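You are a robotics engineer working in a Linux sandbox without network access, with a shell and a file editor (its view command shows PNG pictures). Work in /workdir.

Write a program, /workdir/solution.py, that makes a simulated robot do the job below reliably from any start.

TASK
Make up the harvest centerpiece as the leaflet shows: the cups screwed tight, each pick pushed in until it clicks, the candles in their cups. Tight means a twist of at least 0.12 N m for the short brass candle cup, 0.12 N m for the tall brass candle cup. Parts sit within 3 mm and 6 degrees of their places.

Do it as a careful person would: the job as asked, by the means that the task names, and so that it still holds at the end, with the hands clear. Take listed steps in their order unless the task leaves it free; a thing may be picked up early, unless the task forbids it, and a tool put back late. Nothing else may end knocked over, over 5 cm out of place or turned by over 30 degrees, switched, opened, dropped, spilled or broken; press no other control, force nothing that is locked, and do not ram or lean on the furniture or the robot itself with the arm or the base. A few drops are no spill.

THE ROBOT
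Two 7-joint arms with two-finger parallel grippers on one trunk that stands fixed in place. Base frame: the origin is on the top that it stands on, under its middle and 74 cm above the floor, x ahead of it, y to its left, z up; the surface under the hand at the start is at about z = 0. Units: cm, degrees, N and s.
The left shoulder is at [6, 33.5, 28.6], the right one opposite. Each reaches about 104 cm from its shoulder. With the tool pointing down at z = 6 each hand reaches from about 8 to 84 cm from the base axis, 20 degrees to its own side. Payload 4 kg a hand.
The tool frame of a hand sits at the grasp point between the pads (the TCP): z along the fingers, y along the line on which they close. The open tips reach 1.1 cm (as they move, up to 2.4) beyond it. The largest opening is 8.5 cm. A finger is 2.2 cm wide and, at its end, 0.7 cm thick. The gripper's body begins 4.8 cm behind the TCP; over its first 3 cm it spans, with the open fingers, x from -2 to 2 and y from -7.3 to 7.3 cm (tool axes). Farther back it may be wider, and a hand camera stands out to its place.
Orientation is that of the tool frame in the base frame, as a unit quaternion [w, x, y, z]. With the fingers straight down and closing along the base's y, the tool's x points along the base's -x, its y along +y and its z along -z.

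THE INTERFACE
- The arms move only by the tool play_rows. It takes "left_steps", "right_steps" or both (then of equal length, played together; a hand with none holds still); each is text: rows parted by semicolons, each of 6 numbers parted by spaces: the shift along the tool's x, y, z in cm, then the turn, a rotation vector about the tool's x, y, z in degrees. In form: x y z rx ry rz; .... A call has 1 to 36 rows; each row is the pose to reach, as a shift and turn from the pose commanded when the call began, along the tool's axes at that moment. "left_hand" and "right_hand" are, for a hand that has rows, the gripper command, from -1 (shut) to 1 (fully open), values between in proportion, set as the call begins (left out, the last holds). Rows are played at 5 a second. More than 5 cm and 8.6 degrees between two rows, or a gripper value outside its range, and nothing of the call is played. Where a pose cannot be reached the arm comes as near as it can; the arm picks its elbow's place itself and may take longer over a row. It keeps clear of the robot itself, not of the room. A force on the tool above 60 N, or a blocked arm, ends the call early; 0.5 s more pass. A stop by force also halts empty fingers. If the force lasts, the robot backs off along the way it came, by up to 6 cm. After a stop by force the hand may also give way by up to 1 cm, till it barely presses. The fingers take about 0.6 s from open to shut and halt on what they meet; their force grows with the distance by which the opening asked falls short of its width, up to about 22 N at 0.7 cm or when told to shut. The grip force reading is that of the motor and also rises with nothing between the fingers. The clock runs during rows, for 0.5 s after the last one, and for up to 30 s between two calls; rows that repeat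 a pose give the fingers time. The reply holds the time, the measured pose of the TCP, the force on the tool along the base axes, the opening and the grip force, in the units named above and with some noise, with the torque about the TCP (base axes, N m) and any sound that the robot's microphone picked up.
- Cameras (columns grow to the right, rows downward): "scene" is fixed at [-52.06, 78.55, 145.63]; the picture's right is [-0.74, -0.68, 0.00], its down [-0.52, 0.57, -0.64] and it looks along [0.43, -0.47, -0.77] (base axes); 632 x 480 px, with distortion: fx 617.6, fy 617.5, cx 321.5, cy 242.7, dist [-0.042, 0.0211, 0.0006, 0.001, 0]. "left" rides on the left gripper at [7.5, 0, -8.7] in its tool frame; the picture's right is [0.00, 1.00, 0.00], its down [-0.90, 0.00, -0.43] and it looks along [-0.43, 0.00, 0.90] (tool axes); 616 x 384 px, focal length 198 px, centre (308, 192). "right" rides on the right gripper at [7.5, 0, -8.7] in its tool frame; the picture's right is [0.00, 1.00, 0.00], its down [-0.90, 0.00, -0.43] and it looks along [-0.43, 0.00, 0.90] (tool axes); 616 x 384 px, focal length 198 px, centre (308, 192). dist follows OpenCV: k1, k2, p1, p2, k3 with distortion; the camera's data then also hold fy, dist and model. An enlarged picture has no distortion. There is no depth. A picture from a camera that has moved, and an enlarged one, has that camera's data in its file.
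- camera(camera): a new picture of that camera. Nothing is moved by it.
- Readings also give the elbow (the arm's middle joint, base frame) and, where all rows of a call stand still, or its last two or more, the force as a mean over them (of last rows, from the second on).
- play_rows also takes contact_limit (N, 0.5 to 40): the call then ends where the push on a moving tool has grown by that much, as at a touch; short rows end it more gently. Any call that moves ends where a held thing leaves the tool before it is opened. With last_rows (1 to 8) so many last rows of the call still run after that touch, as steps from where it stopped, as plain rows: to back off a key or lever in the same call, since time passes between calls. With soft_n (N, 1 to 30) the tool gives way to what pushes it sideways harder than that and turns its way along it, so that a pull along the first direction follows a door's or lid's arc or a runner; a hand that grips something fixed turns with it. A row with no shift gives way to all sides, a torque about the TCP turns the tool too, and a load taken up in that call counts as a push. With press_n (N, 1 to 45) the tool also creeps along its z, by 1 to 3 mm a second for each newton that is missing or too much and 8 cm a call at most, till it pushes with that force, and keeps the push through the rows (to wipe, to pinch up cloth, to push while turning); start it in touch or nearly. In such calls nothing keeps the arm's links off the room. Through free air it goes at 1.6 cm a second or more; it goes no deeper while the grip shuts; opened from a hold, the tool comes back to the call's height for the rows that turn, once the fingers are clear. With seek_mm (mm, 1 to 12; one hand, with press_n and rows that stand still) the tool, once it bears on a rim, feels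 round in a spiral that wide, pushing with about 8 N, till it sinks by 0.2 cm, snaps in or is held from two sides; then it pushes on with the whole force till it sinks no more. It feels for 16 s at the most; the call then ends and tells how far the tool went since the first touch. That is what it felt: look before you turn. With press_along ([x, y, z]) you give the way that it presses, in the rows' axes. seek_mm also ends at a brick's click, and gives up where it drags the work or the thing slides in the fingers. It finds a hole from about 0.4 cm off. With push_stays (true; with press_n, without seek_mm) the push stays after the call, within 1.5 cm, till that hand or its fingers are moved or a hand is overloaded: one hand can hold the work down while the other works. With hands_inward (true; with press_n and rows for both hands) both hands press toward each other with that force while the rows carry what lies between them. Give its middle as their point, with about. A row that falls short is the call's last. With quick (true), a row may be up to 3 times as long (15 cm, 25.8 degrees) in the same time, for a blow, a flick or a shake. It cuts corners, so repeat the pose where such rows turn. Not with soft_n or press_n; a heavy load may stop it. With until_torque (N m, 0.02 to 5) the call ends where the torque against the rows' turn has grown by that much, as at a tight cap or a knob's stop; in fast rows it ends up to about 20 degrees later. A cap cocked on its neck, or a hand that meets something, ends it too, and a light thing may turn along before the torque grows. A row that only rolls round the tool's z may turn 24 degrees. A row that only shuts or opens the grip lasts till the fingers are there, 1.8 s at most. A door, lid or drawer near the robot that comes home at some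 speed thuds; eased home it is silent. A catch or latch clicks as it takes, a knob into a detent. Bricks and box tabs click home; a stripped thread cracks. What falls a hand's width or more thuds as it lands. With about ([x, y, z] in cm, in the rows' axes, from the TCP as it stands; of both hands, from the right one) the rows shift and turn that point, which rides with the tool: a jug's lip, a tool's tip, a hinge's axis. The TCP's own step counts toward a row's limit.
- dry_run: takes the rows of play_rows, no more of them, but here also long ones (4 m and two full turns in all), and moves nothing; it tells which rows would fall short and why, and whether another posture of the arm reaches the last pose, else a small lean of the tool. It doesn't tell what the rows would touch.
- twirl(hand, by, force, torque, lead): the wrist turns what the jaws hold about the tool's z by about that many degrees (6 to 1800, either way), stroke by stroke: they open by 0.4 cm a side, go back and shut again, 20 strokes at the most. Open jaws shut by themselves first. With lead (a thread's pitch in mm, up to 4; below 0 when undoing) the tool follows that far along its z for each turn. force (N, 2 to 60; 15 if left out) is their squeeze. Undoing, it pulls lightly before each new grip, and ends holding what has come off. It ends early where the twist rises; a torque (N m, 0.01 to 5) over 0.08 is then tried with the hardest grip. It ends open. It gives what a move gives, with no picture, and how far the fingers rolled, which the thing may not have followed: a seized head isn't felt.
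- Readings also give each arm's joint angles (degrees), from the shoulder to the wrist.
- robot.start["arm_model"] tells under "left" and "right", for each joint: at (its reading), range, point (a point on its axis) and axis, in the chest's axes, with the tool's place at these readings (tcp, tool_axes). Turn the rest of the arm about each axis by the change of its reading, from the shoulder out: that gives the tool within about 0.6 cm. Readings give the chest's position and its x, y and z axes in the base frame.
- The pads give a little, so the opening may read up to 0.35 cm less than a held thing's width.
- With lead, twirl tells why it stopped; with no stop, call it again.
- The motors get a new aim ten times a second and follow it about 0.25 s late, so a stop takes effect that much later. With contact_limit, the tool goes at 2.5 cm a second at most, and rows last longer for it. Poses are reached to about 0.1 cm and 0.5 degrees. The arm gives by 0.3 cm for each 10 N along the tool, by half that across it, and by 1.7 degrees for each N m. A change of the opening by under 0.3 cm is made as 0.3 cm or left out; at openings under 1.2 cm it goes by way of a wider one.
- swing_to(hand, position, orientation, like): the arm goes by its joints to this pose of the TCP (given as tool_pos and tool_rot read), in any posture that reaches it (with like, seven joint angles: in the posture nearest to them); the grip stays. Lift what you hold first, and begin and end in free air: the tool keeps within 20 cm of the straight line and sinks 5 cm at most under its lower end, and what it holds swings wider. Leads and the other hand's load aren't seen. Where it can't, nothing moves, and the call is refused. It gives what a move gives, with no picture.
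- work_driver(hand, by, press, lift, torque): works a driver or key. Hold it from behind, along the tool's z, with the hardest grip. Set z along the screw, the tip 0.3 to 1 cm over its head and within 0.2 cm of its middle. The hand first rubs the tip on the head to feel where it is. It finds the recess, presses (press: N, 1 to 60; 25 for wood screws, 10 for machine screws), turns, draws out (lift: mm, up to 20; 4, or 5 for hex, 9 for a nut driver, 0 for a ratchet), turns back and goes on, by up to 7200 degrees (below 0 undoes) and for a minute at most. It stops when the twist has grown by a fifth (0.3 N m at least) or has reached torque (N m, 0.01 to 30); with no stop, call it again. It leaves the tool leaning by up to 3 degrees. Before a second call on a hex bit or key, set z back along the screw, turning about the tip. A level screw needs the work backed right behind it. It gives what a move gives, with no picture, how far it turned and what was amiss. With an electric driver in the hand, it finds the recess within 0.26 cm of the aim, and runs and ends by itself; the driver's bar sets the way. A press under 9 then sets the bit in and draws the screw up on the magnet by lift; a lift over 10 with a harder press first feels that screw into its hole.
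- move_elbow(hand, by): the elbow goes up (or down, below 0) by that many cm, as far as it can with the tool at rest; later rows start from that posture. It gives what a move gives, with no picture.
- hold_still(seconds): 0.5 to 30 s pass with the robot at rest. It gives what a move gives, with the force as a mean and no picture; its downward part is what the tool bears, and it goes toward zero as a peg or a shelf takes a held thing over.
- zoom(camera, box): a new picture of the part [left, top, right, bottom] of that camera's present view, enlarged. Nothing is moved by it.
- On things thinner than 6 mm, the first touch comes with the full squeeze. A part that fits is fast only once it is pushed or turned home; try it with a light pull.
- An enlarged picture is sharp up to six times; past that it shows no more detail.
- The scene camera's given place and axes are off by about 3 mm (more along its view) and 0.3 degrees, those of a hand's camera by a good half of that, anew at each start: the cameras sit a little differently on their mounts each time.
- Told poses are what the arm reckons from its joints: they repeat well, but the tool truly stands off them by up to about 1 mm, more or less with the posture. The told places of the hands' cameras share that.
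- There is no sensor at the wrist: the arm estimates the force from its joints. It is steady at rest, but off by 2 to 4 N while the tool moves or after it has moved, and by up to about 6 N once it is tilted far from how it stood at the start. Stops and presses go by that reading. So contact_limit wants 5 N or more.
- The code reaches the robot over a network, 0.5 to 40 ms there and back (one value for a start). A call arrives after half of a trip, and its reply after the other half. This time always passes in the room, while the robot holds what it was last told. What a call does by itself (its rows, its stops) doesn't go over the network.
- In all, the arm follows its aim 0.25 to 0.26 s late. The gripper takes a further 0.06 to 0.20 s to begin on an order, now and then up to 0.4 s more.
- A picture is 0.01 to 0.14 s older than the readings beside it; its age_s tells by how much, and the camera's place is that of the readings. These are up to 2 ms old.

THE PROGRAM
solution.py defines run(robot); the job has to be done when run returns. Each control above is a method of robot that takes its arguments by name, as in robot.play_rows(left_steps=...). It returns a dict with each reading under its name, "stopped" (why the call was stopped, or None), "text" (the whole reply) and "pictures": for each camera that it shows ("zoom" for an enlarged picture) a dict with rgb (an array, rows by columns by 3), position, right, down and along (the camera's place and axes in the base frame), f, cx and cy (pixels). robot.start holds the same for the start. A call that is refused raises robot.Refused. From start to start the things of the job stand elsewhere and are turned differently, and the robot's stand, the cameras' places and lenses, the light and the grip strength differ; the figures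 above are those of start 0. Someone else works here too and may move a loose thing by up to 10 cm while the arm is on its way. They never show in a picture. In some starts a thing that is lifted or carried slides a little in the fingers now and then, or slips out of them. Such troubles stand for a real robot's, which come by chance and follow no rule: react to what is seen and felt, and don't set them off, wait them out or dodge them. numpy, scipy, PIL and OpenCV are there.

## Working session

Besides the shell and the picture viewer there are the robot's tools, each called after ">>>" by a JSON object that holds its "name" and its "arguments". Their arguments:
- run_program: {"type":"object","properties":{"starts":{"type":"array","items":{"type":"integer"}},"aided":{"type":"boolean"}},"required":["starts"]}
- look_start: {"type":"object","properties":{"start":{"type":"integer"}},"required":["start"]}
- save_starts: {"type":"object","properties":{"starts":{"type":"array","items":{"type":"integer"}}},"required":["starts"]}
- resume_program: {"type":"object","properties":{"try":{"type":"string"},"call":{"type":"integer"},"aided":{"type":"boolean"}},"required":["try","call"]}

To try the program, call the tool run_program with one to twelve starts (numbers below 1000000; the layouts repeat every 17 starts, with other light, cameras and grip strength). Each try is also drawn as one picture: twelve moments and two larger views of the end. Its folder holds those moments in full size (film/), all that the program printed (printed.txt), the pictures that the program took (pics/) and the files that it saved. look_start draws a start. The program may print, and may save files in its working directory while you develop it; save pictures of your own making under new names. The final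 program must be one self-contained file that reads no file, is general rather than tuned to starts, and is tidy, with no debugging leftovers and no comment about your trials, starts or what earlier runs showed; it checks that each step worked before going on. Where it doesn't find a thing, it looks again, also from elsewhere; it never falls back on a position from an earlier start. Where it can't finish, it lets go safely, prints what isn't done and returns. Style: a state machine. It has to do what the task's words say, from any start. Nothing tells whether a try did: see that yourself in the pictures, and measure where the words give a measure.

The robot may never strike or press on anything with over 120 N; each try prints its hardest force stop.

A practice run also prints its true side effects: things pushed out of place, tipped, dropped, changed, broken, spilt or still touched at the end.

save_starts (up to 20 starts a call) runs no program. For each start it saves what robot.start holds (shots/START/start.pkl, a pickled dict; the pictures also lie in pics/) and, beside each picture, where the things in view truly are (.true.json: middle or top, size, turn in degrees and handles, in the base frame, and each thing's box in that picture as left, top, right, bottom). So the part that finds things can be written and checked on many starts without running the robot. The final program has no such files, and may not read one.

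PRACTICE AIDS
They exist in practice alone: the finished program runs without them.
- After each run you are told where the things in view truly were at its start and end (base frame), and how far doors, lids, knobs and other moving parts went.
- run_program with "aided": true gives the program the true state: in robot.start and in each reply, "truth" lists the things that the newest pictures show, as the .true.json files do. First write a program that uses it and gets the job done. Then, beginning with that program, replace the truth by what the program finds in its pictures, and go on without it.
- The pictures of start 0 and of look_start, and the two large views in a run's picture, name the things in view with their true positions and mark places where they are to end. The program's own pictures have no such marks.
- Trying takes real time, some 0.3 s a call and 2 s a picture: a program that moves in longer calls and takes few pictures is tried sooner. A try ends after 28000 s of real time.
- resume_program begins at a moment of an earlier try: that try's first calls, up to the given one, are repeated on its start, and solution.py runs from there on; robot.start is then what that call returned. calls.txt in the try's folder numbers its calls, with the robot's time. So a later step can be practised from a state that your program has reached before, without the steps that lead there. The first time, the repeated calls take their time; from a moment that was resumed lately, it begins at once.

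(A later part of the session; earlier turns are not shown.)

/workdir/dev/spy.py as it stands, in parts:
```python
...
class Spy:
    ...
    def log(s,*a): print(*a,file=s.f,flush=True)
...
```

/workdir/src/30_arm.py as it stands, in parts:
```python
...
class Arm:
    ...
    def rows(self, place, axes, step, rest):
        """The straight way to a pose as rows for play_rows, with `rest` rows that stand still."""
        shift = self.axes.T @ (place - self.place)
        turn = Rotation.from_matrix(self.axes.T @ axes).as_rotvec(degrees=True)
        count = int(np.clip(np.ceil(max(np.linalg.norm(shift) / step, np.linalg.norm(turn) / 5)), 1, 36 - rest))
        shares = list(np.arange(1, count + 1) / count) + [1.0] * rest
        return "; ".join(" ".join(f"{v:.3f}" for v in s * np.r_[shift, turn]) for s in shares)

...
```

View /workdir/runs/015_start13/film.png

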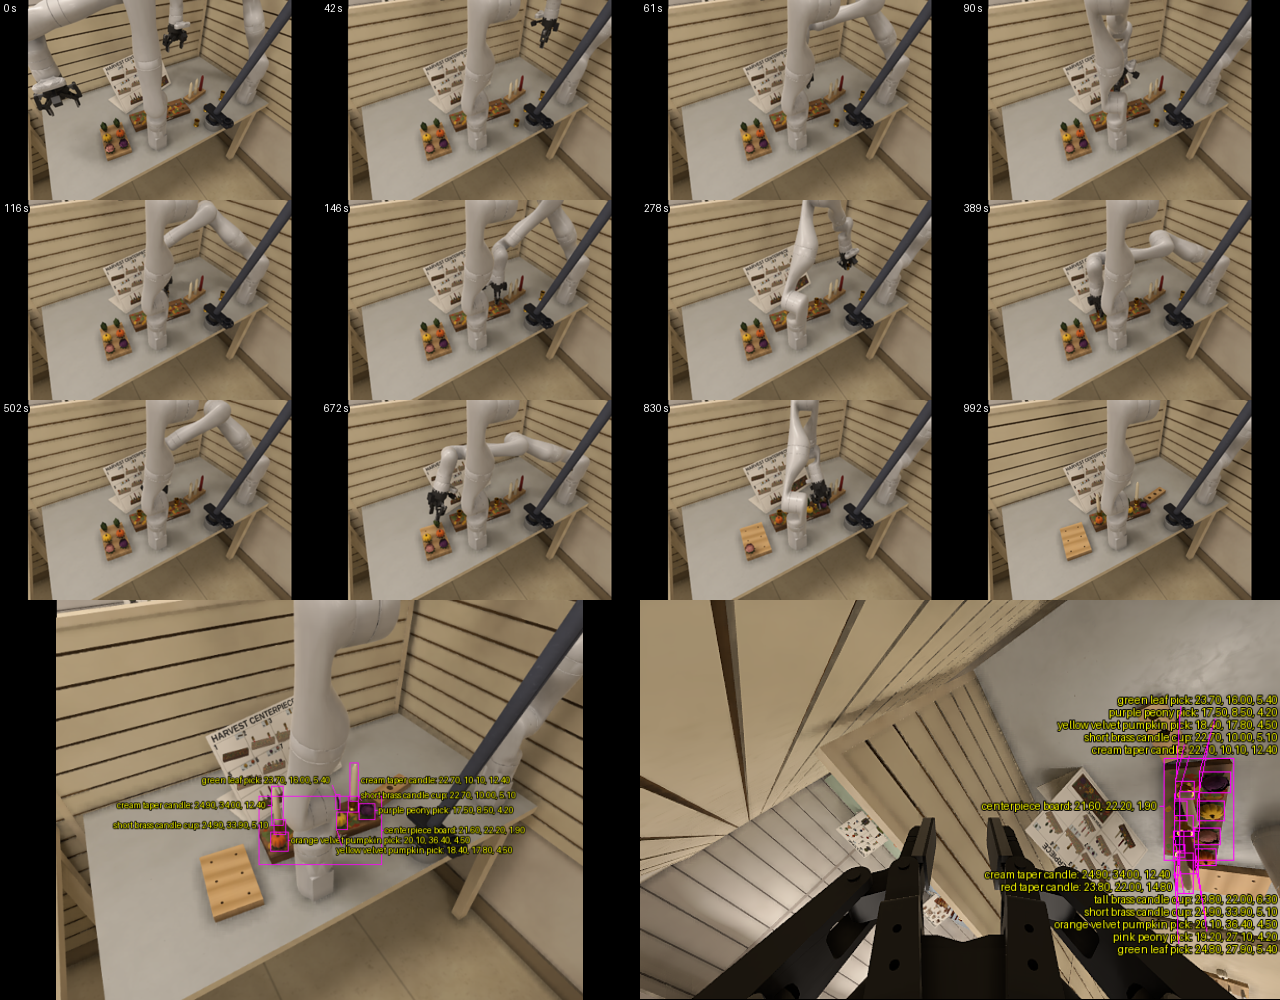

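```bash
cd /workdir; for s in 1 5 10 13; do echo == $s; grep -a " twirl " runs/015_start$s/log.txt | sed -E 's/\{[^}]*\}//; s/HELD.*//; s/stopped: the twist at the wrist rose to the torque asked for/TWIST/; s/ F \[[^]]*\]//' | cut -c1-170; grep -a "snap" runs/015_start$s/log.txt | sed -E 's/ q \[[^]]*\]//; s/stopped in row.*HELD/STOP HELD/; s/play_rows//' | cut -c1-170; grep -ac seek runs/015_start$s/log.txt;  python3 - <<EOF
import re
m=0
for l in open('runs/015_start$s/log.txt'):
    g=re.search(r' q \[([^]]*)\]',l)
    if g and 'survey' not in l:
        q=eval(g.group(1))
        if abs(q[2])>m: m=abs(q[2]); best=l[:50]+str(q)
print('max J3',best)
EOF
done
```

```text
== 1
76 206.4 screw twirl right  p [29.01, 30.16, 6.71] w 4.41 q [78, 64, 24, 45, -22, 75, -160] fingers rolled: 880.0 | strokes: 6 
77 241.8 screw twirl right  p [29.04, 30.15, 6.68] w 4.35 q [68, 64, -6, 44, 6, 73, -16] fingers rolled: 193.0 | strokes: 4 | TWIST 
78 253.4 screw twirl right  p [29.04, 30.13, 6.69] w 4.35 q [68, 64, -4, 44, 4, 73, -26] fingers rolled: 2.0 | strokes: 2 | TWIST 
131 390.8 screw twirl right  p [22.72, 6.94, 6.71] w 4.28 q [95, 41, 42, 109, -39, 44, -162] fingers rolled: 890.0 | strokes: 6 
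132 425.9 screw twirl right  p [22.76, 6.93, 6.62] w 4.35 q [64, 36, -4, 108, 4, 37, -36] fingers rolled: 181.0 | strokes: 4 | TWIST 
133 437.5 screw twirl right  p [22.78, 6.92, 6.6] w 4.35 q [66, 36, -2, 108, 2, 36, -41] fingers rolled: 2.0 | strokes: 2 | TWIST 
188 574.6 screw twirl right  p [25.86, 18.51, 9.07] w 4.24 q [88, 49, 36, 82, -32, 60, -176] fingers rolled: 880.0 | strokes: 6 
189 610.3 screw twirl right  p [25.89, 18.54, 9.05] w 4.24 q [66, 45, -5, 80, 4, 55, -42] fingers rolled: 184.0 | strokes: 4 | TWIST 
190 621.8 screw twirl right  p [25.87, 18.52, 9.03] w 4.28 q [67, 45, -4, 80, 3, 55, -46] fingers rolled: 0.0 | strokes: 2 | TWIST 
219 668.3 click.press  left {'press_n': 10} p [24.73, 12.63, 6.49] w 3.48 F [-0.7, 2.6, 9.6] heard: snap HELD d=[0.07, 0.03, 0.02] tilt 0/0
246 707.9 click.press  left {'press_n': 10} p [27.87, 24.14, 6.54] w 3.44 F [0.0, 2.5, 10.8] heard: snap HELD d=[-0.06, -0.04, 0.06] tilt 0/0
271 744.4 click.press  left {'press_n': 10} p [24.65, 33.36, 6.49] w 4.16 F [-0.7, 2.1, 11.5] heard: snap HELD d=[0.03, -0.07, -0.0] tilt 0/0
296 780.3 click.press  left {'press_n': 10} p [19.79, 15.31, 6.53] w 4.16 F [1.8, 4.9, 8.9] heard: snap HELD d=[0.05, 0.02, 0.03] tilt 0/0
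324 828.2 click.press  right {'press_n': 10} p [17.46, 6.26, 6.49] w 4.2 F [-0.1, -2.4, 9.5] heard: snap HELD d=[-0.01, -0.03, -0.05] tilt 1/0
352 870.0 click.press  left {'press_n': 10} p [22.24, 24.37, 6.56] w 4.24 F [-1.4, 1.8, 10.1] heard: snap HELD d=[0.08, -0.05, -0.0] tilt 0/0
0
max J3 131 390.8 screw twirl right {'by': 1300} p [22.72,(95, 41, 42, 109, -39, 44, -162)
== 5
55 177.5 screw twirl right  p [20.26, 11.18, 6.54] w 4.22 q [88, 40, 26, 102, -25, 44, -110] fingers rolled: 920.0 | strokes: 6 
56 203.0 screw twirl right  p [20.26, 11.14, 6.54] w 4.26 q [74, 38, 4, 102, -4, 40, -53] fingers rolled: 151.0 | strokes: 3 | TWIST 
57 214.6 screw twirl right  p [20.19, 11.13, 6.58] w 4.22 q [76, 38, 6, 102, -6, 40, -59] fingers rolled: 2.0 | strokes: 2 | TWIST 
107 349.4 screw twirl right  p [21.35, 35.14, 6.62] w 4.22 q [81, 69, 16, 32, -16, 80, -162] fingers rolled: 830.0 | strokes: 6 
108 386.8 screw twirl right  p [21.34, 35.21, 6.55] w 4.26 q [75, 69, -8, 32, 8, 79, -2] fingers rolled: 235.0 | strokes: 4 | TWIST 
109 398.4 screw twirl right  p [21.34, 35.2, 6.58] w 4.33 q [75, 69, -7, 33, 7, 78, -8] fingers rolled: 2.0 | strokes: 2 | TWIST 
159 531.4 screw twirl right  p [20.8, 23.1, 8.99] w 4.26 q [91, 50, 31, 75, -27, 62, -166] fingers rolled: 900.0 | strokes: 6 
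160 557.5 screw twirl right  p [20.78, 23.13, 8.96] w 4.26 q [83, 48, 16, 75, -14, 58, -114] fingers rolled: 144.0 | strokes: 3 | TWIST 
161 569.1 screw twirl right  p [20.81, 23.13, 8.96] w 4.26 q [84, 49, 17, 75, -16, 59, -120] fingers rolled: 2.0 | strokes: 2 | TWIST 
186 611.9 click.press  left {'press_n': 10} p [21.06, 17.11, 6.47] w 3.46 F [-0.8, -0.9, 9.2] heard: snap HELD d=[-0.01, 0.03, 0.02] tilt 0/0
211 650.3 click.press  left {'press_n': 10} p [21.62, 29.11, 6.55] w 3.53 F [-1.9, 1.2, 10.5] heard: snap HELD d=[-0.03, 0.0, 0.0] tilt 0/0
240 693.7 click.press  right {'press_n': 10} p [16.48, 37.24, 6.52] w 4.14 F [-1.9, -6.4, 10.3] heard: snap HELD d=[0.09, -0.01, -0.02] tilt 0/0
299 793.3 click.press  left {'press_n': 23} p [15.43, 18.54, 6.2] w 4.14 F [-4.3, 0.6, 5.6] heard: snap HELD d=[-0.06, -0.04, -0.27] tilt 0/2
328 843.4 click.press  right {'press_n': 10} p [15.16, 9.29, 6.58] w 4.22 F [-0.3, -3.3, 10.3] heard: snap HELD d=[0.04, -0.02, -0.01] tilt 0/0
357 889.7 click.press  left {'press_n': 19} p [16.09, 27.94, 6.54] w 4.22 F [-6.5, 1.2, 0.5] heard: snap HELD d=[-0.03, 0.05, -0.02] tilt 0/2
0
max J3 159 531.4 screw twirl right {'by': 1300} p [20.8, (91, 50, 31, 75, -27, 62, -166)
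== 10
53 168.4 screw twirl left  p [19.53, -12.57, 6.63] w 4.36 q [40, 56, -59, 98, 55, 60, 161] fingers rolled: 870.0 | strokes: 6 
54 203.8 screw twirl left  p [19.57, -12.51, 6.56] w 4.28 q [57, 42, -25, 99, 24, 44, 33] fingers rolled: 193.0 | strokes: 4 | TWIST 
55 214.8 screw twirl left  p [19.57, -12.5, 6.55] w 4.28 q [57, 42, -25, 99, 24, 44, 34] fingers rolled: 1.0 | strokes: 2 | TWIST 
105 350.2 screw twirl right  p [17.85, 11.43, 6.57] w 4.24 q [88, 39, 21, 103, -20, 41, -97] fingers rolled: 900.0 | strokes: 6 
106 377.4 screw twirl right  p [18.02, 11.42, 6.55] w 4.24 q [81, 38, 10, 102, -10, 40, -72] fingers rolled: 173.0 | strokes: 3 | TWIST 
107 389.0 screw twirl right  p [18.03, 11.39, 6.55] w 4.24 q [82, 38, 11, 103, -12, 40, -76] fingers rolled: 1.0 | strokes: 2 | TWIST 
159 523.4 screw twirl left  p [18.73, -0.5, 9.0] w 4.28 q [23, 52, -73, 119, 59, 60, 162] fingers rolled: 1000.0 | strokes: 6 
160 547.2 screw twirl left  p [18.68, -0.49, 8.95] w 4.36 q [32, 39, -54, 119, 44, 46, 91] fingers rolled: 71.0 | strokes: 3 | TWIST 
161 558.6 screw twirl left  p [18.7, -0.49, 8.97] w 4.28 q [31, 39, -54, 119, 45, 46, 92] fingers rolled: 1.0 | strokes: 2 | TWIST 
189 604.5 click.press  right {'press_n': 10} p [18.79, 5.38, 6.47] w 3.52 F [-1.3, -2.7, 10.9] heard: snap HELD d=[0.03, 0.01, 0.02] tilt 0/0
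213 648.0 click.press  left {'press_n': 10} p [19.66, -6.44, 6.5] w 3.44 F [-1.7, 2.3, 11.6] heard: snap HELD d=[0.05, -0.04, 0.0] tilt 0/0
240 691.8 click.press  right {'press_n': 15} p [12.78, 13.06, 6.46] w 4.16 F [-1.8, -6.2, 13.9] heard: snap HELD d=[-0.0, -0.04, -0.01] tilt 1/0
263 728.4 click.press  right {'press_n': 10} p [14.17, -5.52, 6.49] w 4.16 F [0.6, -2.0, 9.7] heard: snap HELD d=[-0.07, 0.09, 0.04] tilt 0/0
289 767.1 click.press  right {'press_n': 15} p [13.45, 3.82, 6.48] w 4.24 F [0.7, -3.2, 14.6] heard: snap HELD d=[-0.05, 0.0, 0.04] tilt 0/0
315 805.9 click.press  right {'press_n': 15} p [14.83, -14.77, 6.54] w 4.24 F [-0.8, -3.8, 14.5] heard: snap HELD d=[-0.02, -0.03, -0.0] tilt 0/0
0
max J3 159 523.4 screw twirl left {'by': 1300} p [18.73, (23, 52, -73, 119, 59, 60, 162)
== 13
77 210.1 screw twirl right  p [22.69, 10.08, 6.55] w 4.35 q [95, 44, 41, 103, -37, 48, -166] fingers rolled: 910.0 | strokes: 6 
78 236.3 screw twirl right  p [22.66, 10.11, 6.54] w 4.29 q [86, 40, 25, 102, -24, 43, -120] fingers rolled: 144.0 | strokes: 3 | TWIST 
79 247.6 screw twirl right  p [22.67, 10.12, 6.54] w 4.35 q [87, 40, 27, 102, -25, 44, -126] fingers rolled: 2.0 | strokes: 2 | TWIST 
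136 388.9 screw twirl right  p [24.9, 33.91, 6.73] w 4.24 q [79, 67, 17, 38, -16, 76, -158] fingers rolled: 820.0 | strokes: 6 
137 427.2 screw twirl right  p [24.96, 34.08, 6.56] w 4.24 q [72, 68, -6, 35, 6, 77, -18] fingers rolled: 255.0 | strokes: 4 | TWIST 
138 438.6 screw twirl right  p [24.94, 34.03, 6.54] w 4.24 q [73, 68, -6, 35, 6, 77, -21] fingers rolled: 1.0 | strokes: 2 | TWIST 
184 565.5 screw twirl right  p [23.81, 22.04, 9.06] w 4.24 q [90, 51, 34, 76, -30, 62, -172] fingers rolled: 890.0 | strokes: 6 
185 591.8 screw twirl right  p [23.8, 22.02, 8.95] w 4.35 q [84, 49, 23, 76, -20, 59, -133] fingers rolled: 141.0 | strokes: 3 | TWIST 
186 603.3 screw twirl right  p [23.79, 22.04, 8.93] w 4.24 q [84, 49, 24, 76, -21, 59, -138] fingers rolled: 2.0 | strokes: 2 | TWIST 
214 651.9 click.press  left {'press_n': 15} p [23.8, 16.03, 6.57] w 3.44 F [0.5, 5.1, 13.2] heard: snap HELD d=[0.02, 0.11, 0.02] tilt 1/0
240 694.1 click.press  right {'press_n': 10} p [24.88, 27.86, 6.53] w 3.44 F [-3.3, -5.1, 9.8] heard: snap HELD d=[-0.02, 0.06, 0.03] tilt 0/0
266 731.8 click.press  right {'press_n': 15} p [20.11, 36.38, 6.49] w 4.13 F [-2.4, -5.2, 14.4] heard: snap HELD d=[0.01, 0.01, 0.01] tilt 1/0
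297 779.0 click.press  left {'press_n': 10} p [18.41, 17.79, 6.3] w 4.16 F [2.7, 1.7, 9.0] heard: snap HELD d=[-0.17, 0.03, 0.0] tilt 1/1
327 825.2 click.press  left {'press_n': 15} p [17.56, 8.5, 6.46] w 4.24 F [0.1, -1.3, 17.2] heard: snap HELD d=[-0.02, -0.0, 0.05] tilt 0/0
356 870.4 click.press  left {'press_n': 15} p [19.3, 27.17, 6.56] w 4.19 F [0.8, 3.2, 17.4] heard: snap HELD d=[-0.05, 0.1, 0.05] tilt 0/0
0
max J3 77 210.1 screw twirl right {'by': 1300} p [22.69, (95, 44, 41, 103, -37, 48, -166)
```

```bash
cd /workdir; sed -n '251,258p;288,302p;345,359p' runs/015_start5/log.txt | sed -E 's/stopped in row [0-9]+ \([a-z ]*\): //; s/play_rows//; s/the force on the tool changed by as much as was asked; the commanded pose now lies on the row.s line, as far along as the tool got/TOUCH/' | cut -c1-250
```

```text
CONFIRM orange pumpkin (array([-0., -0.,  0.]), 0)
246 702.9 approach  left {'left_hand': 0.43427230046948373} p [35.13, 32.81, 66.05] w 6.16 F [-0.2, 0.6, 2.6] q [1, -15, 0, 60, 0, 100, 12]  
247 705.6 approach.reach.park swing_to right  p [48.22, 6.39, 46.24] w 5.59 F [-0.6, 0.6, -0.8] q [34, 26, 0, 48, -18, 90, -80]  
248 708.3 approach.reach.park swing_to right  p [35.07, -32.91, 66.14] w 5.59 F [0.8, -1.1, -0.1] q [-1, -15, 0, 60, -1, 100, -80]  
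249 710.4 approach.reach swing_to left  p [44.24, 48.01, 37.77] w 6.16 F [-0.3, -0.5, 0.4] q [-16, 12, 1, 80, 7, 87, 14]  
250 712.3 approach.reach swing_to left  p [28.14, 55.83, 11.73] w 6.16 F [0.9, 0.0, -1.1] q [-32, 40, 1, 100, 13, 74, 16]  
251 713.2 approach.reach  left  p [28.24, 55.78, 11.77] w 6.16 F [0.8, -0.2, -1.8] q [-32, 40, 1, 100, 13, 74, 16]  
252 None approach zoom left 
282 766.1 grasp  left  p [28.16, 55.77, 11.75] w 6.12 F [-0.2, -1.0, -1.9] q [-34, 40, 0, 100, 14, 74, 16]  
283 769.2 grasp  left {'contact_limit': 12} p [28.19, 55.8, 6.24] w 6.12 F [-0.1, -1.4, -2.2] q [-33, 46, 0, 101, 14, 66, 14]  
284 771.1 grasp  left {'left_hand': -1.0} p [28.2, 55.8, 6.26] w 4.14 F [-0.2, -1.4, -2.0] q [-33, 46, 0, 101, 14, 66, 14]  
285 773.1 grasp  left  p [28.19, 55.83, 11.74] w 4.14 F [-1.0, 0.6, -3.2] q [-33, 40, 0, 99, 14, 74, 16]  HELD d=[0.05, 0.04, 0.06] tilt 1/1
286 None grasp zoom left HELD d=[0.05, 0.04, 0.06] tilt 1/1
287 775.7 carry.reach swing_to left  p [20.74, 32.16, 19.08] w 4.14 F [0.0, -0.1, -2.1] q [-13, 30, 0, 118, -8, 83, -3]  HELD d=[-0.04, 0.02, 0.04] tilt 16/16
288 778.2 carry.reach swing_to left  p [12.8, 22.41, 13.02] w 4.14 F [-0.2, -0.9, -1.9] q [26, 29, 0, 132, -13, 61, -1]  HELD d=[-0.04, -0.04, 0.01] tilt 9/9
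289 779.5 carry.reach swing_to left  p [15.52, 18.54, 11.31] w 4.14 F [-0.3, -0.9, -2.7] q [28, 28, 0, 131, -19, 55, -12]  HELD d=[0.02, -0.03, 0.05] tilt 0/0
290 780.5 carry.reach  left  p [15.59, 18.46, 11.3] w 4.14 F [0.0, -0.6, -2.2] q [28, 27, 0, 131, -19, 55, -13]  HELD d=[0.02, -0.01, 0.04] tilt 0/0
291 None aim zoom left HELD d=[0.02, -0.01, 0.04] tilt 0/0
292 None aim zoom left HELD d=[0.02, -0.01, 0.04] tilt 0/0
293 782.1 aim  left  p [15.55, 18.59, 9.36] w 4.14 F [0.2, -0.5, -2.1] q [28, 31, 0, 132, -20, 51, -11]  HELD d=[-0.04, 0.03, 0.03] tilt 0/0
294 783.0 aim  left  p [15.55, 18.49, 9.42] w 4.14 F [0.1, -0.2, -2.2] q [28, 31, 0, 132, -20, 51, -11]  HELD d=[-0.01, 0.02, 0.08] tilt 0/0
295 785.6 click.lower  left {'contact_limit': 7} p [15.57, 18.5, 6.98] w 4.14 F [0.4, -0.3, -1.9] q [27, 35, -1, 132, -21, 46, -9]  HELD d=[-0.05, 0.03, 0.06] tilt 0/0
296 787.5 click.press  left {'press_n': 10} p [15.5, 18.52, 6.56] w 4.14 F [-0.6, -0.3, 2.0] q [27, 35, -1, 133, -21, 44, -8]  HELD d=[-0.02, 0.04, 0.01] tilt 1/1
337 861.0 approach.reach swing_to left  p [21.4, 56.28, 11.67] w 6.16 F [0.5, -0.3, -0.3] q [-65, 38, 0, 105, -9, 72, -9]  
338 862.0 approach.reach  left  p [21.42, 56.28, 11.69] w 6.16 F [0.9, -0.2, -0.6] q [-65, 38, 1, 105, -9, 72, -9]  
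339 None approach zoom left 
340 862.9 grasp  left  p [21.36, 56.24, 11.71] w 6.16 F [0.8, -0.3, -0.7] q [-66, 37, 1, 105, -9, 72, -9]  
341 865.9 grasp  left {'contact_limit': 12} p [21.39, 56.22, 6.34] w 6.16 F [0.2, -0.9, 1.4] q [-65, 44, 1, 107, -10, 64, -7]  
342 867.6 grasp  left {'left_hand': -1.0} p [21.39, 56.23, 6.37] w 4.22 F [0.1, -1.1, 4.5] q [-65, 44, 1, 107, -10, 64, -7]  
343 869.5 grasp  left  p [21.47, 56.17, 11.66] w 4.22 F [0.0, -0.7, 0.5] q [-65, 38, 1, 105, -9, 72, -9]  HELD d=[0.05, 0.03, -0.05] tilt 0/0
344 None grasp zoom left HELD d=[0.05, 0.03, -0.05] tilt 0/0
345 874.1 carry.reach swing_to left  p [18.92, 32.67, 19.21] w 4.22 F [1.2, -0.3, -2.4] q [-17, 20, 0, 125, -8, 76, 0]  HELD d=[0.11, 0.02, -0.0] tilt 8/8
346 875.6 carry.reach swing_to left  p [16.38, 27.54, 14.73] w 4.22 F [0.0, 0.7, -0.5] q [-3, 21, 0, 135, -12, 61, 13]  HELD d=[0.05, -0.01, -0.01] tilt 13/13
347 877.1 carry.reach swing_to left  p [16.14, 27.93, 10.82] w 4.22 F [-0.2, -0.8, -0.3] q [16, 27, 0, 135, -4, 53, -2]  HELD d=[0.1, 0.01, -0.01] tilt 0/0
348 878.0 carry.reach  left  p [16.25, 28.0, 10.89] w 4.22 F [0.0, -0.6, -0.8] q [16, 27, 0, 135, -4, 54, -2]  HELD d=[0.01, 0.0, 0.01] tilt 1/1
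349 None aim zoom left HELD d=[0.01, 0.0, 0.01] tilt 1/1
350 None aim zoom left HELD d=[0.01, 0.0, 0.01] tilt 1/1
351 879.5 aim  left  p [16.17, 27.9, 9.57] w 4.22 F [-0.1, -0.4, -0.5] q [16, 29, 0, 136, -4, 50, -2]  HELD d=[0.04, -0.02, -0.03] tilt 0/0
```

```bash
cd /workdir; cat > dev/lg.sh <<'EOF'
#!/bin/bash
# lg.sh run from to  : compact log lines by call number
awk -v a=$2 -v b=$3 '{ if ($1 ~ /^[0-9]+$/) n=$1; if (n>=a && n<=b) print }' /workdir/runs/$1/log.txt | sed -E "s/stopped in row [0-9]+ \([a-z ]*\): //; s/play_rows //; s/the force on the tool changed by as much as was asked; the commanded pose now lies on the row.s line, as far along as the tool got/TOUCH/; s/, /,/g; s/(_hand': -?[0-9]\.[0-9]{2})[0-9]*/\1/; s/'//g" | cut -c1-${4:-230}
EOF
chmod +x dev/lg.sh; dev/lg.sh 015_start5 296 301; dev/lg.sh 015_start5 352 359; dev/lg.sh 015_start5 255 262;  for s in 1 5 10 13; do grep -a "HELD d" runs/015_start$s/log.txt | python3 -c "
import sys,re
for l in sys.stdin:
    d=eval(re.search(r'd=(\[.*?\])',l).group(1)); t=re.search(r'tilt (\d+)/(\d+)',l)
    if (max(map(abs,d))>.25 or abs(int(t.group(1))-int(t.group(2)))>2) and 'release' not in l and 'twirl' not in l: print($s,l[:40],d,t.group(0))
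"; done
```

```text
296 787.5 click.press left {press_n: 10} p [15.5,18.52,6.56] w 4.14 F [-0.6,-0.3,2.0] q [27,35,-1,133,-21,44,-8]  HELD d=[-0.02,0.04,0.01] tilt 1/1
297 789.4 click.press left {press_n: 15} p [15.46,18.54,6.45] w 4.14 F [-2.8,4.9,30.2] q [27,35,-1,134,-22,44,-8]  HELD d=[-0.0,-0.05,-0.01] tilt 2/1
298 791.4 click.press left {press_n: 19} p [15.44,18.54,6.34] w 4.14 F [-5.1,-0.9,-2.2] q [27,35,-1,134,-22,43,-8]  HELD d=[-0.06,-0.05,-0.11] tilt 1/2
299 793.3 click.press left {press_n: 23} p [15.43,18.54,6.2] w 4.14 F [-4.3,0.6,5.6] q [28,35,-1,134,-22,42,-8] heard: snap HELD d=[-0.06,-0.04,-0.27] tilt 0/2
300 795.2 click.press left {press_n: 9} p [15.45,18.55,6.2] w 4.14 F [-5.3,-0.1,9.7] q [28,35,-1,134,-22,43,-8]  HELD d=[-0.07,-0.04,-0.27] tilt 0/2
301 797.6 release left {left_hand: 0.31} p [15.43,18.55,6.18] w 5.55 F [-1.1,-0.5,-0.9] q [28,35,-2,134,-22,42,-8]  HELD d=[-0.07,-0.04,-0.29] tilt 0/2
352 880.4 aim left  p [16.19,27.9,9.58] w 4.22 F [-0.1,-0.4,-0.5] q [16,29,0,136,-4,50,-2]  HELD d=[0.03,-0.01,-0.01] tilt 0/0
353 881.4 aim left  p [16.1,28.0,9.59] w 4.22 F [0.1,-0.4,-0.7] q [16,29,0,136,-4,50,-2]  HELD d=[0.11,-0.03,-0.05] tilt 0/0
354 883.9 click.lower left {contact_limit: 7} p [16.17,27.95,7.11] w 4.22 F [-1.1,-0.3,-0.8] q [15,34,-1,136,-5,45,-1]  HELD d=[0.03,0.02,-0.09] tilt 1/0
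355 885.8 click.press left {press_n: 10} p [16.11,27.99,6.77] w 4.22 F [-4.0,0.4,9.1] q [16,34,0,137,-5,43,-2]  HELD d=[-0.01,-0.02,0.01] tilt 0/1
356 887.7 click.press left {press_n: 15} p [16.04,28.02,6.69] w 4.22 F [-4.1,0.5,12.3] q [16,34,0,137,-5,43,-2]  HELD d=[0.06,-0.0,-0.02] tilt 0/1
357 889.7 click.press left {press_n: 19} p [16.09,27.94,6.54] w 4.22 F [-6.5,1.2,0.5] q [17,34,0,138,-5,42,-2] heard: snap HELD d=[-0.03,0.05,-0.02] tilt 0/2
358 891.6 click.press left {press_n: 9} p [16.11,27.94,6.52] w 4.22 F [-5.0,-4.0,5.9] q [16,34,0,138,-5,42,-2]  HELD d=[0.03,0.03,-0.08] tilt 0/1
359 893.8 release left {left_hand: 0.33} p [16.14,27.96,6.51] w 5.74 F [-0.8,-0.9,-1.8] q [16,34,0,138,-5,42,-2]  HELD d=[-0.0,0.05,-0.07] tilt 0/1
255 719.3 grasp left {left_hand: -1.0} p [28.24,55.82,6.25] w 4.1 F [0.0,-0.8,-0.6] q [-32,46,2,101,13,66,15]  
256 721.2 grasp left  p [28.16,55.73,11.74] w 4.1 F [0.8,-0.3,-2.4] q [-32,40,2,100,13,74,16]  HELD d=[0.03,0.02,0.09] tilt 0/0
257 None grasp zoom left HELD d=[0.03,0.02,0.09] tilt 0/0
258 723.2 recover left {left_hand: 0.31} p [28.16,55.73,11.73] w 5.62 F [0.7,-0.3,-2.3] q [-32,40,2,100,13,74,16]  HELD d=[3.22,-0.05,4.44] tilt 0/0
259 725.4 recover left  p [28.15,55.83,17.76] w 5.62 F [-0.3,-0.4,-2.2] q [-32,34,2,97,12,82,18]  HELD d=[6.66,0.05,9.39] tilt 0/0
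260 727.3 survey left {left_hand: 0.99} p [28.15,55.83,17.74] w 8.51 F [-0.2,-0.4,-2.2] q [-32,34,2,97,12,82,18]  
261 729.9 survey swing_to left  p [24.0,49.98,35.01] w 8.51 F [0.6,0.1,0.5] q [-43,-9,0,107,0,82,53]  
262 None survey camera left 
1 96 285.0 carry.reach swing_to left  p [2 [-0.07, -0.02, 0.06] tilt 17/20
1 98 288.7 carry.reach swing_to left  p [3 [-0.1, -0.01, 0.0] tilt 3/0
1 99 289.6 carry.reach play_rows left  p [ [-0.07, -0.02, -0.02] tilt 3/0
1 100 None aim zoom left HELD d=[-0.07, -0 [-0.07, -0.02, -0.02] tilt 3/0
1 101 291.6 aim play_rows left  p [34.03,  [-0.04, 0.03, 0.01] tilt 3/0
1 102 292.5 aim play_rows left  p [34.1, 9 [0.01, 0.01, 0.04] tilt 3/0
1 103 293.4 aim play_rows left  p [34.11,  [0.0, 0.03, 0.04] tilt 3/0
1 245 706.0 click.lower play_rows left {'c [0.1, 0.01, 0.36] tilt 0/0
5 258 723.2 recover play_rows left {'left_ [3.22, -0.05, 4.44] tilt 0/0
5 259 725.4 recover play_rows left  p [28. [6.66, 0.05, 9.39] tilt 0/0
5 299 793.3 click.press play_rows left {'p [-0.06, -0.04, -0.27] tilt 0/2
5 300 795.2 click.press play_rows left {'p [-0.07, -0.04, -0.27] tilt 0/2
```

```bash
cd /workdir; cat > dev/pics.py <<'EOF'
import glob,pickle,cv2,numpy as np
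def load(f):
    c=pickle.load(open(f,'rb')); c['rgb']=cv2.imdecode(np.frombuffer(c['png'],np.uint8),1)[...,::-1].copy(); c['file']=f; c['n']=int(f[-8:-4]); return c
def pics(run,state=None):
    for f in sorted(glob.glob(f'/workdir/runs/{run}/p[0-9]*.pkl')):
        c=load(f)
        if state is None or c['state']==state or (state.endswith('*') and c['state'].startswith(state[:-1])): yield c
def sheet(ims,out,cols=3,scale=1,flip=True):
    ims=[np.ascontiguousarray(i[::-1,::-1] if flip else i) for i in ims]
    if scale!=1: ims=[cv2.resize(i,None,fx=scale,fy=scale,interpolation=cv2.INTER_AREA) for i in ims]
    h=max(i.shape[0] for i in ims); w=max(i.shape[1] for i in ims)
    M=np.zeros((h*((len(ims)+cols-1)//cols),w*min(cols,len(ims)),3),np.uint8)
    for k,i in enumerate(ims):
        if i.ndim==2: i=np.dstack([i]*3)
        M[h*(k//cols):h*(k//cols)+i.shape[0],w*(k%cols):w*(k%cols)+i.shape[1]]=i
    cv2.imwrite(out,M[...,::-1])
EOF
python3 - <<'EOF'
import sys; sys.path.insert(0,'dev')
from pics import *
P=[c for c in pics('015_start13','survey*') if c['side']!='scene']
print([(c['n'],c['rgb'].shape,round(c['f']),c['cx'],c['cy']) for c in P])
sheet([c['rgb'] for c in P[:12]],'dev/a.png',3)
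EOF
```

```text
[(5, (384, 616, 3), 198, 308.0, 192.0), (6, (384, 616, 3), 396, 308.0, 324.0), (8, (384, 616, 3), 198, 308.0, 192.0), (9, (384, 616, 3), 396, 308.0, 324.0), (13, (384, 616, 3), 198, 308.0, 192.0), (14, (384, 616, 3), 396, 308.0, 324.0), (16, (384, 616, 3), 198, 308.0, 192.0), (17, (384, 616, 3), 396, 308.0, 324.0), (20, (384, 616, 3), 317, 308.3, 246.9), (22, (384, 616, 3), 317, 309.0, 246.9), (25, (384, 616, 3), 317, 308.6, 246.4), (29, (384, 616, 3), 317, 307.7, 246.1), (31, (384, 616, 3), 317, 308.2, 246.9), (33, (384, 616, 3), 317, 309.0, 247.0)]
```

View /workdir/dev/a.png

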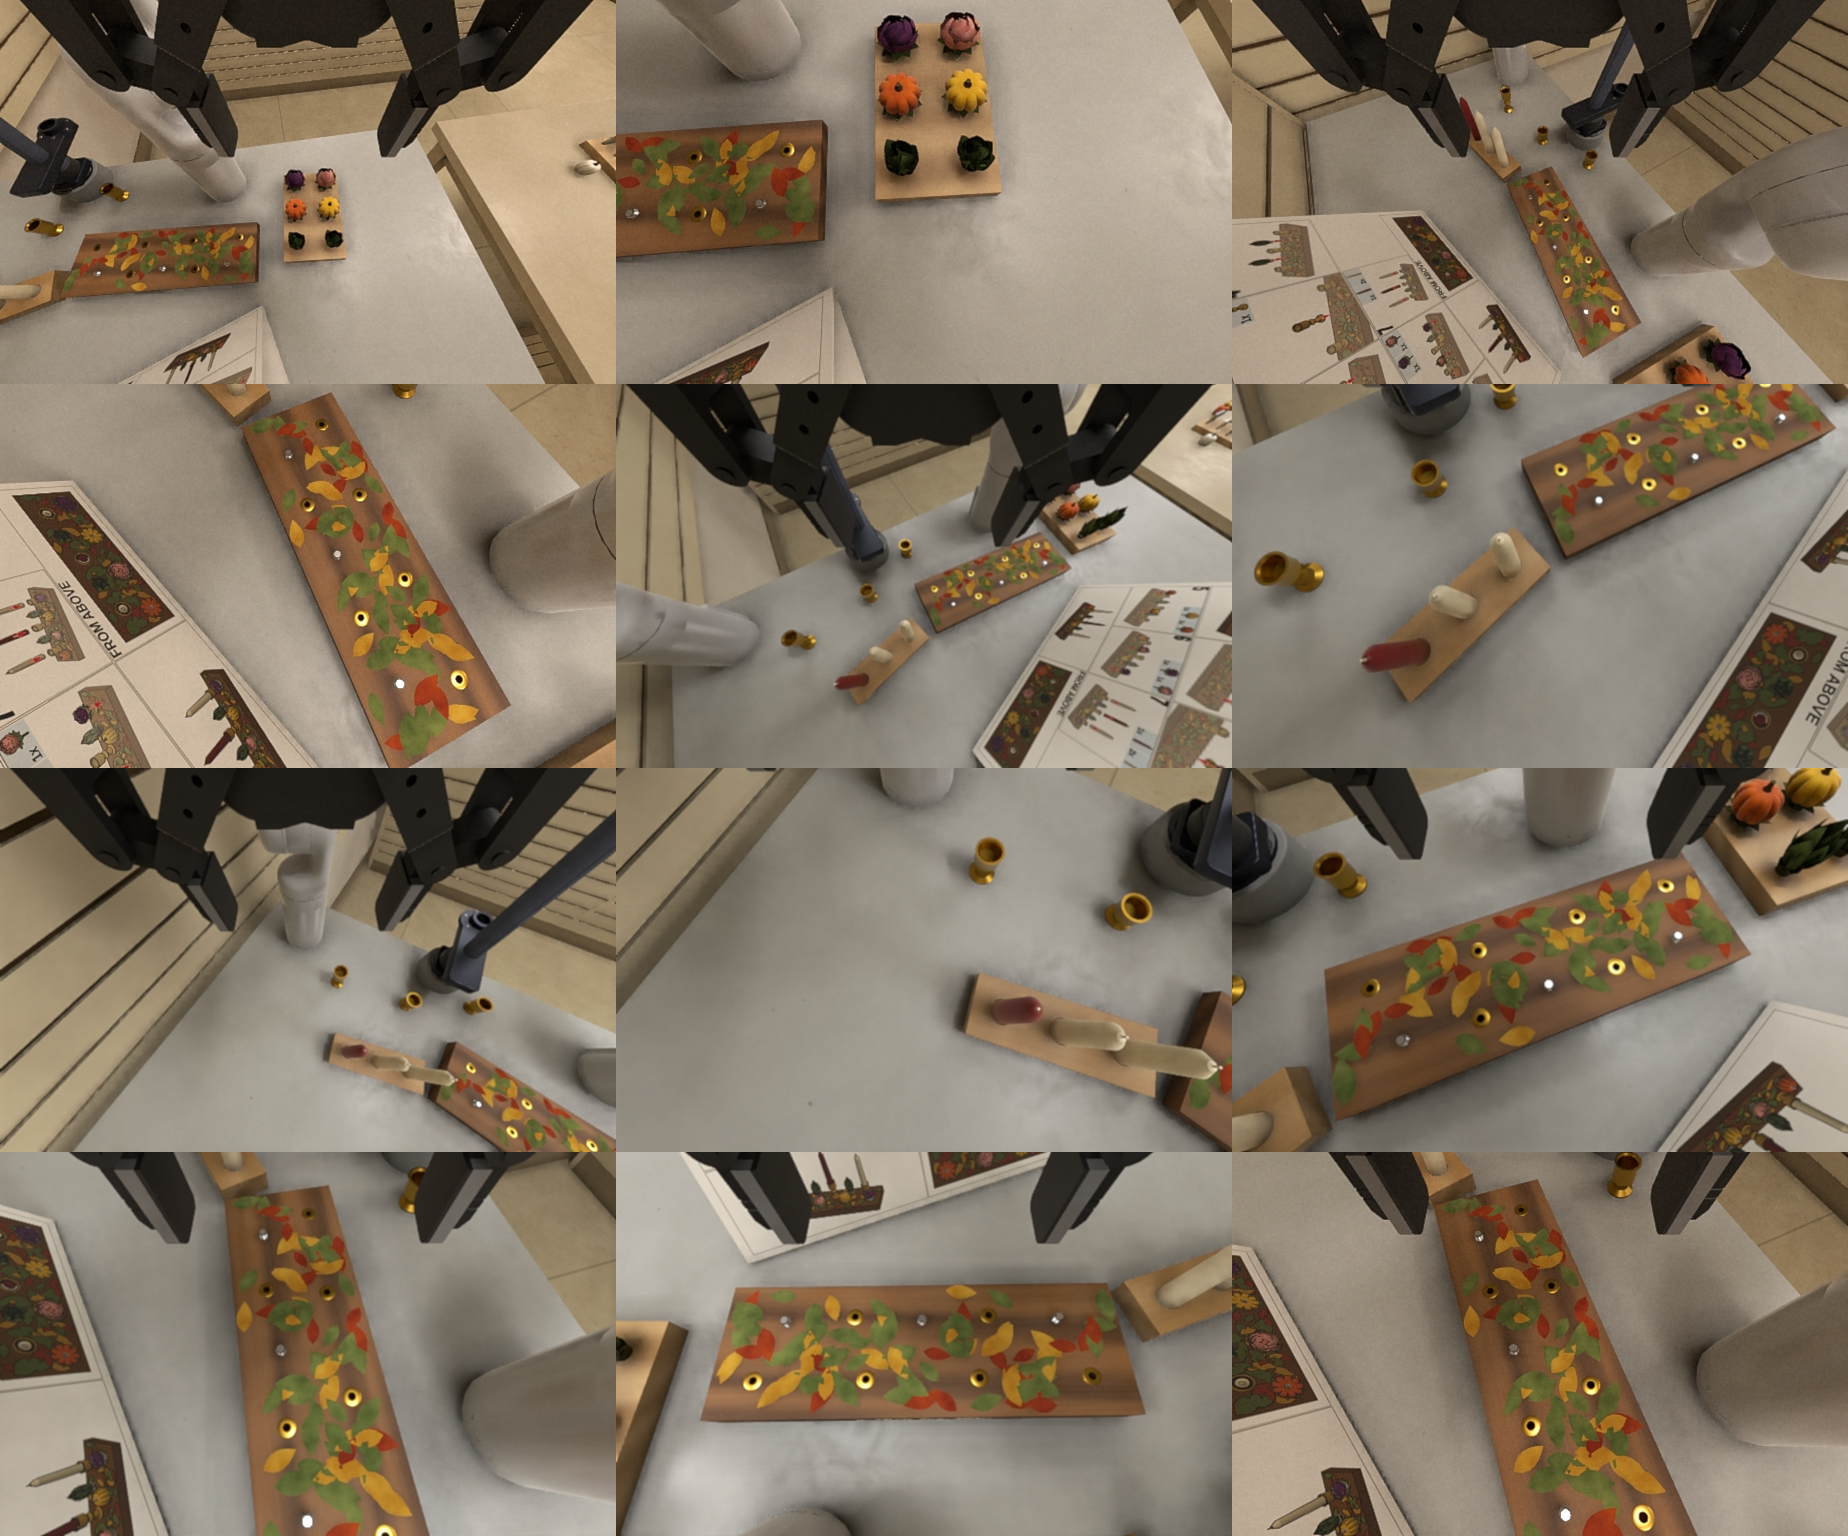

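```bash
cd /workdir; python3 - <<'EOF'
import sys; sys.path.insert(0,'dev')
from pics import *
out=[]
for run,kinds in (('015_start13',['short cup','leaf pick','yellow pumpkin','pink peony']),('015_start1',['tall cup','orange pumpkin','purple peony','red candle','cream candle'])):
    P=list(pics(run))
    for k in kinds:
        Q=[c for c in P if c['kind']==k]
        a=[c for c in Q if c['state']=='approach'][-1]; g=[c for c in Q if c['state']=='grasp'][-1]; m=[c for c in Q if c['state']=='aim'][-1]; ch=[c for c in Q if c['state']=='check'][-1]
        out+=[c['rgb'][:,108:508] for c in (a,g,m,ch)]
sheet(out[:20],'dev/a.png',4); sheet(out[20:],'dev/b.png',4)
EOF
```

```text
(no output)
```

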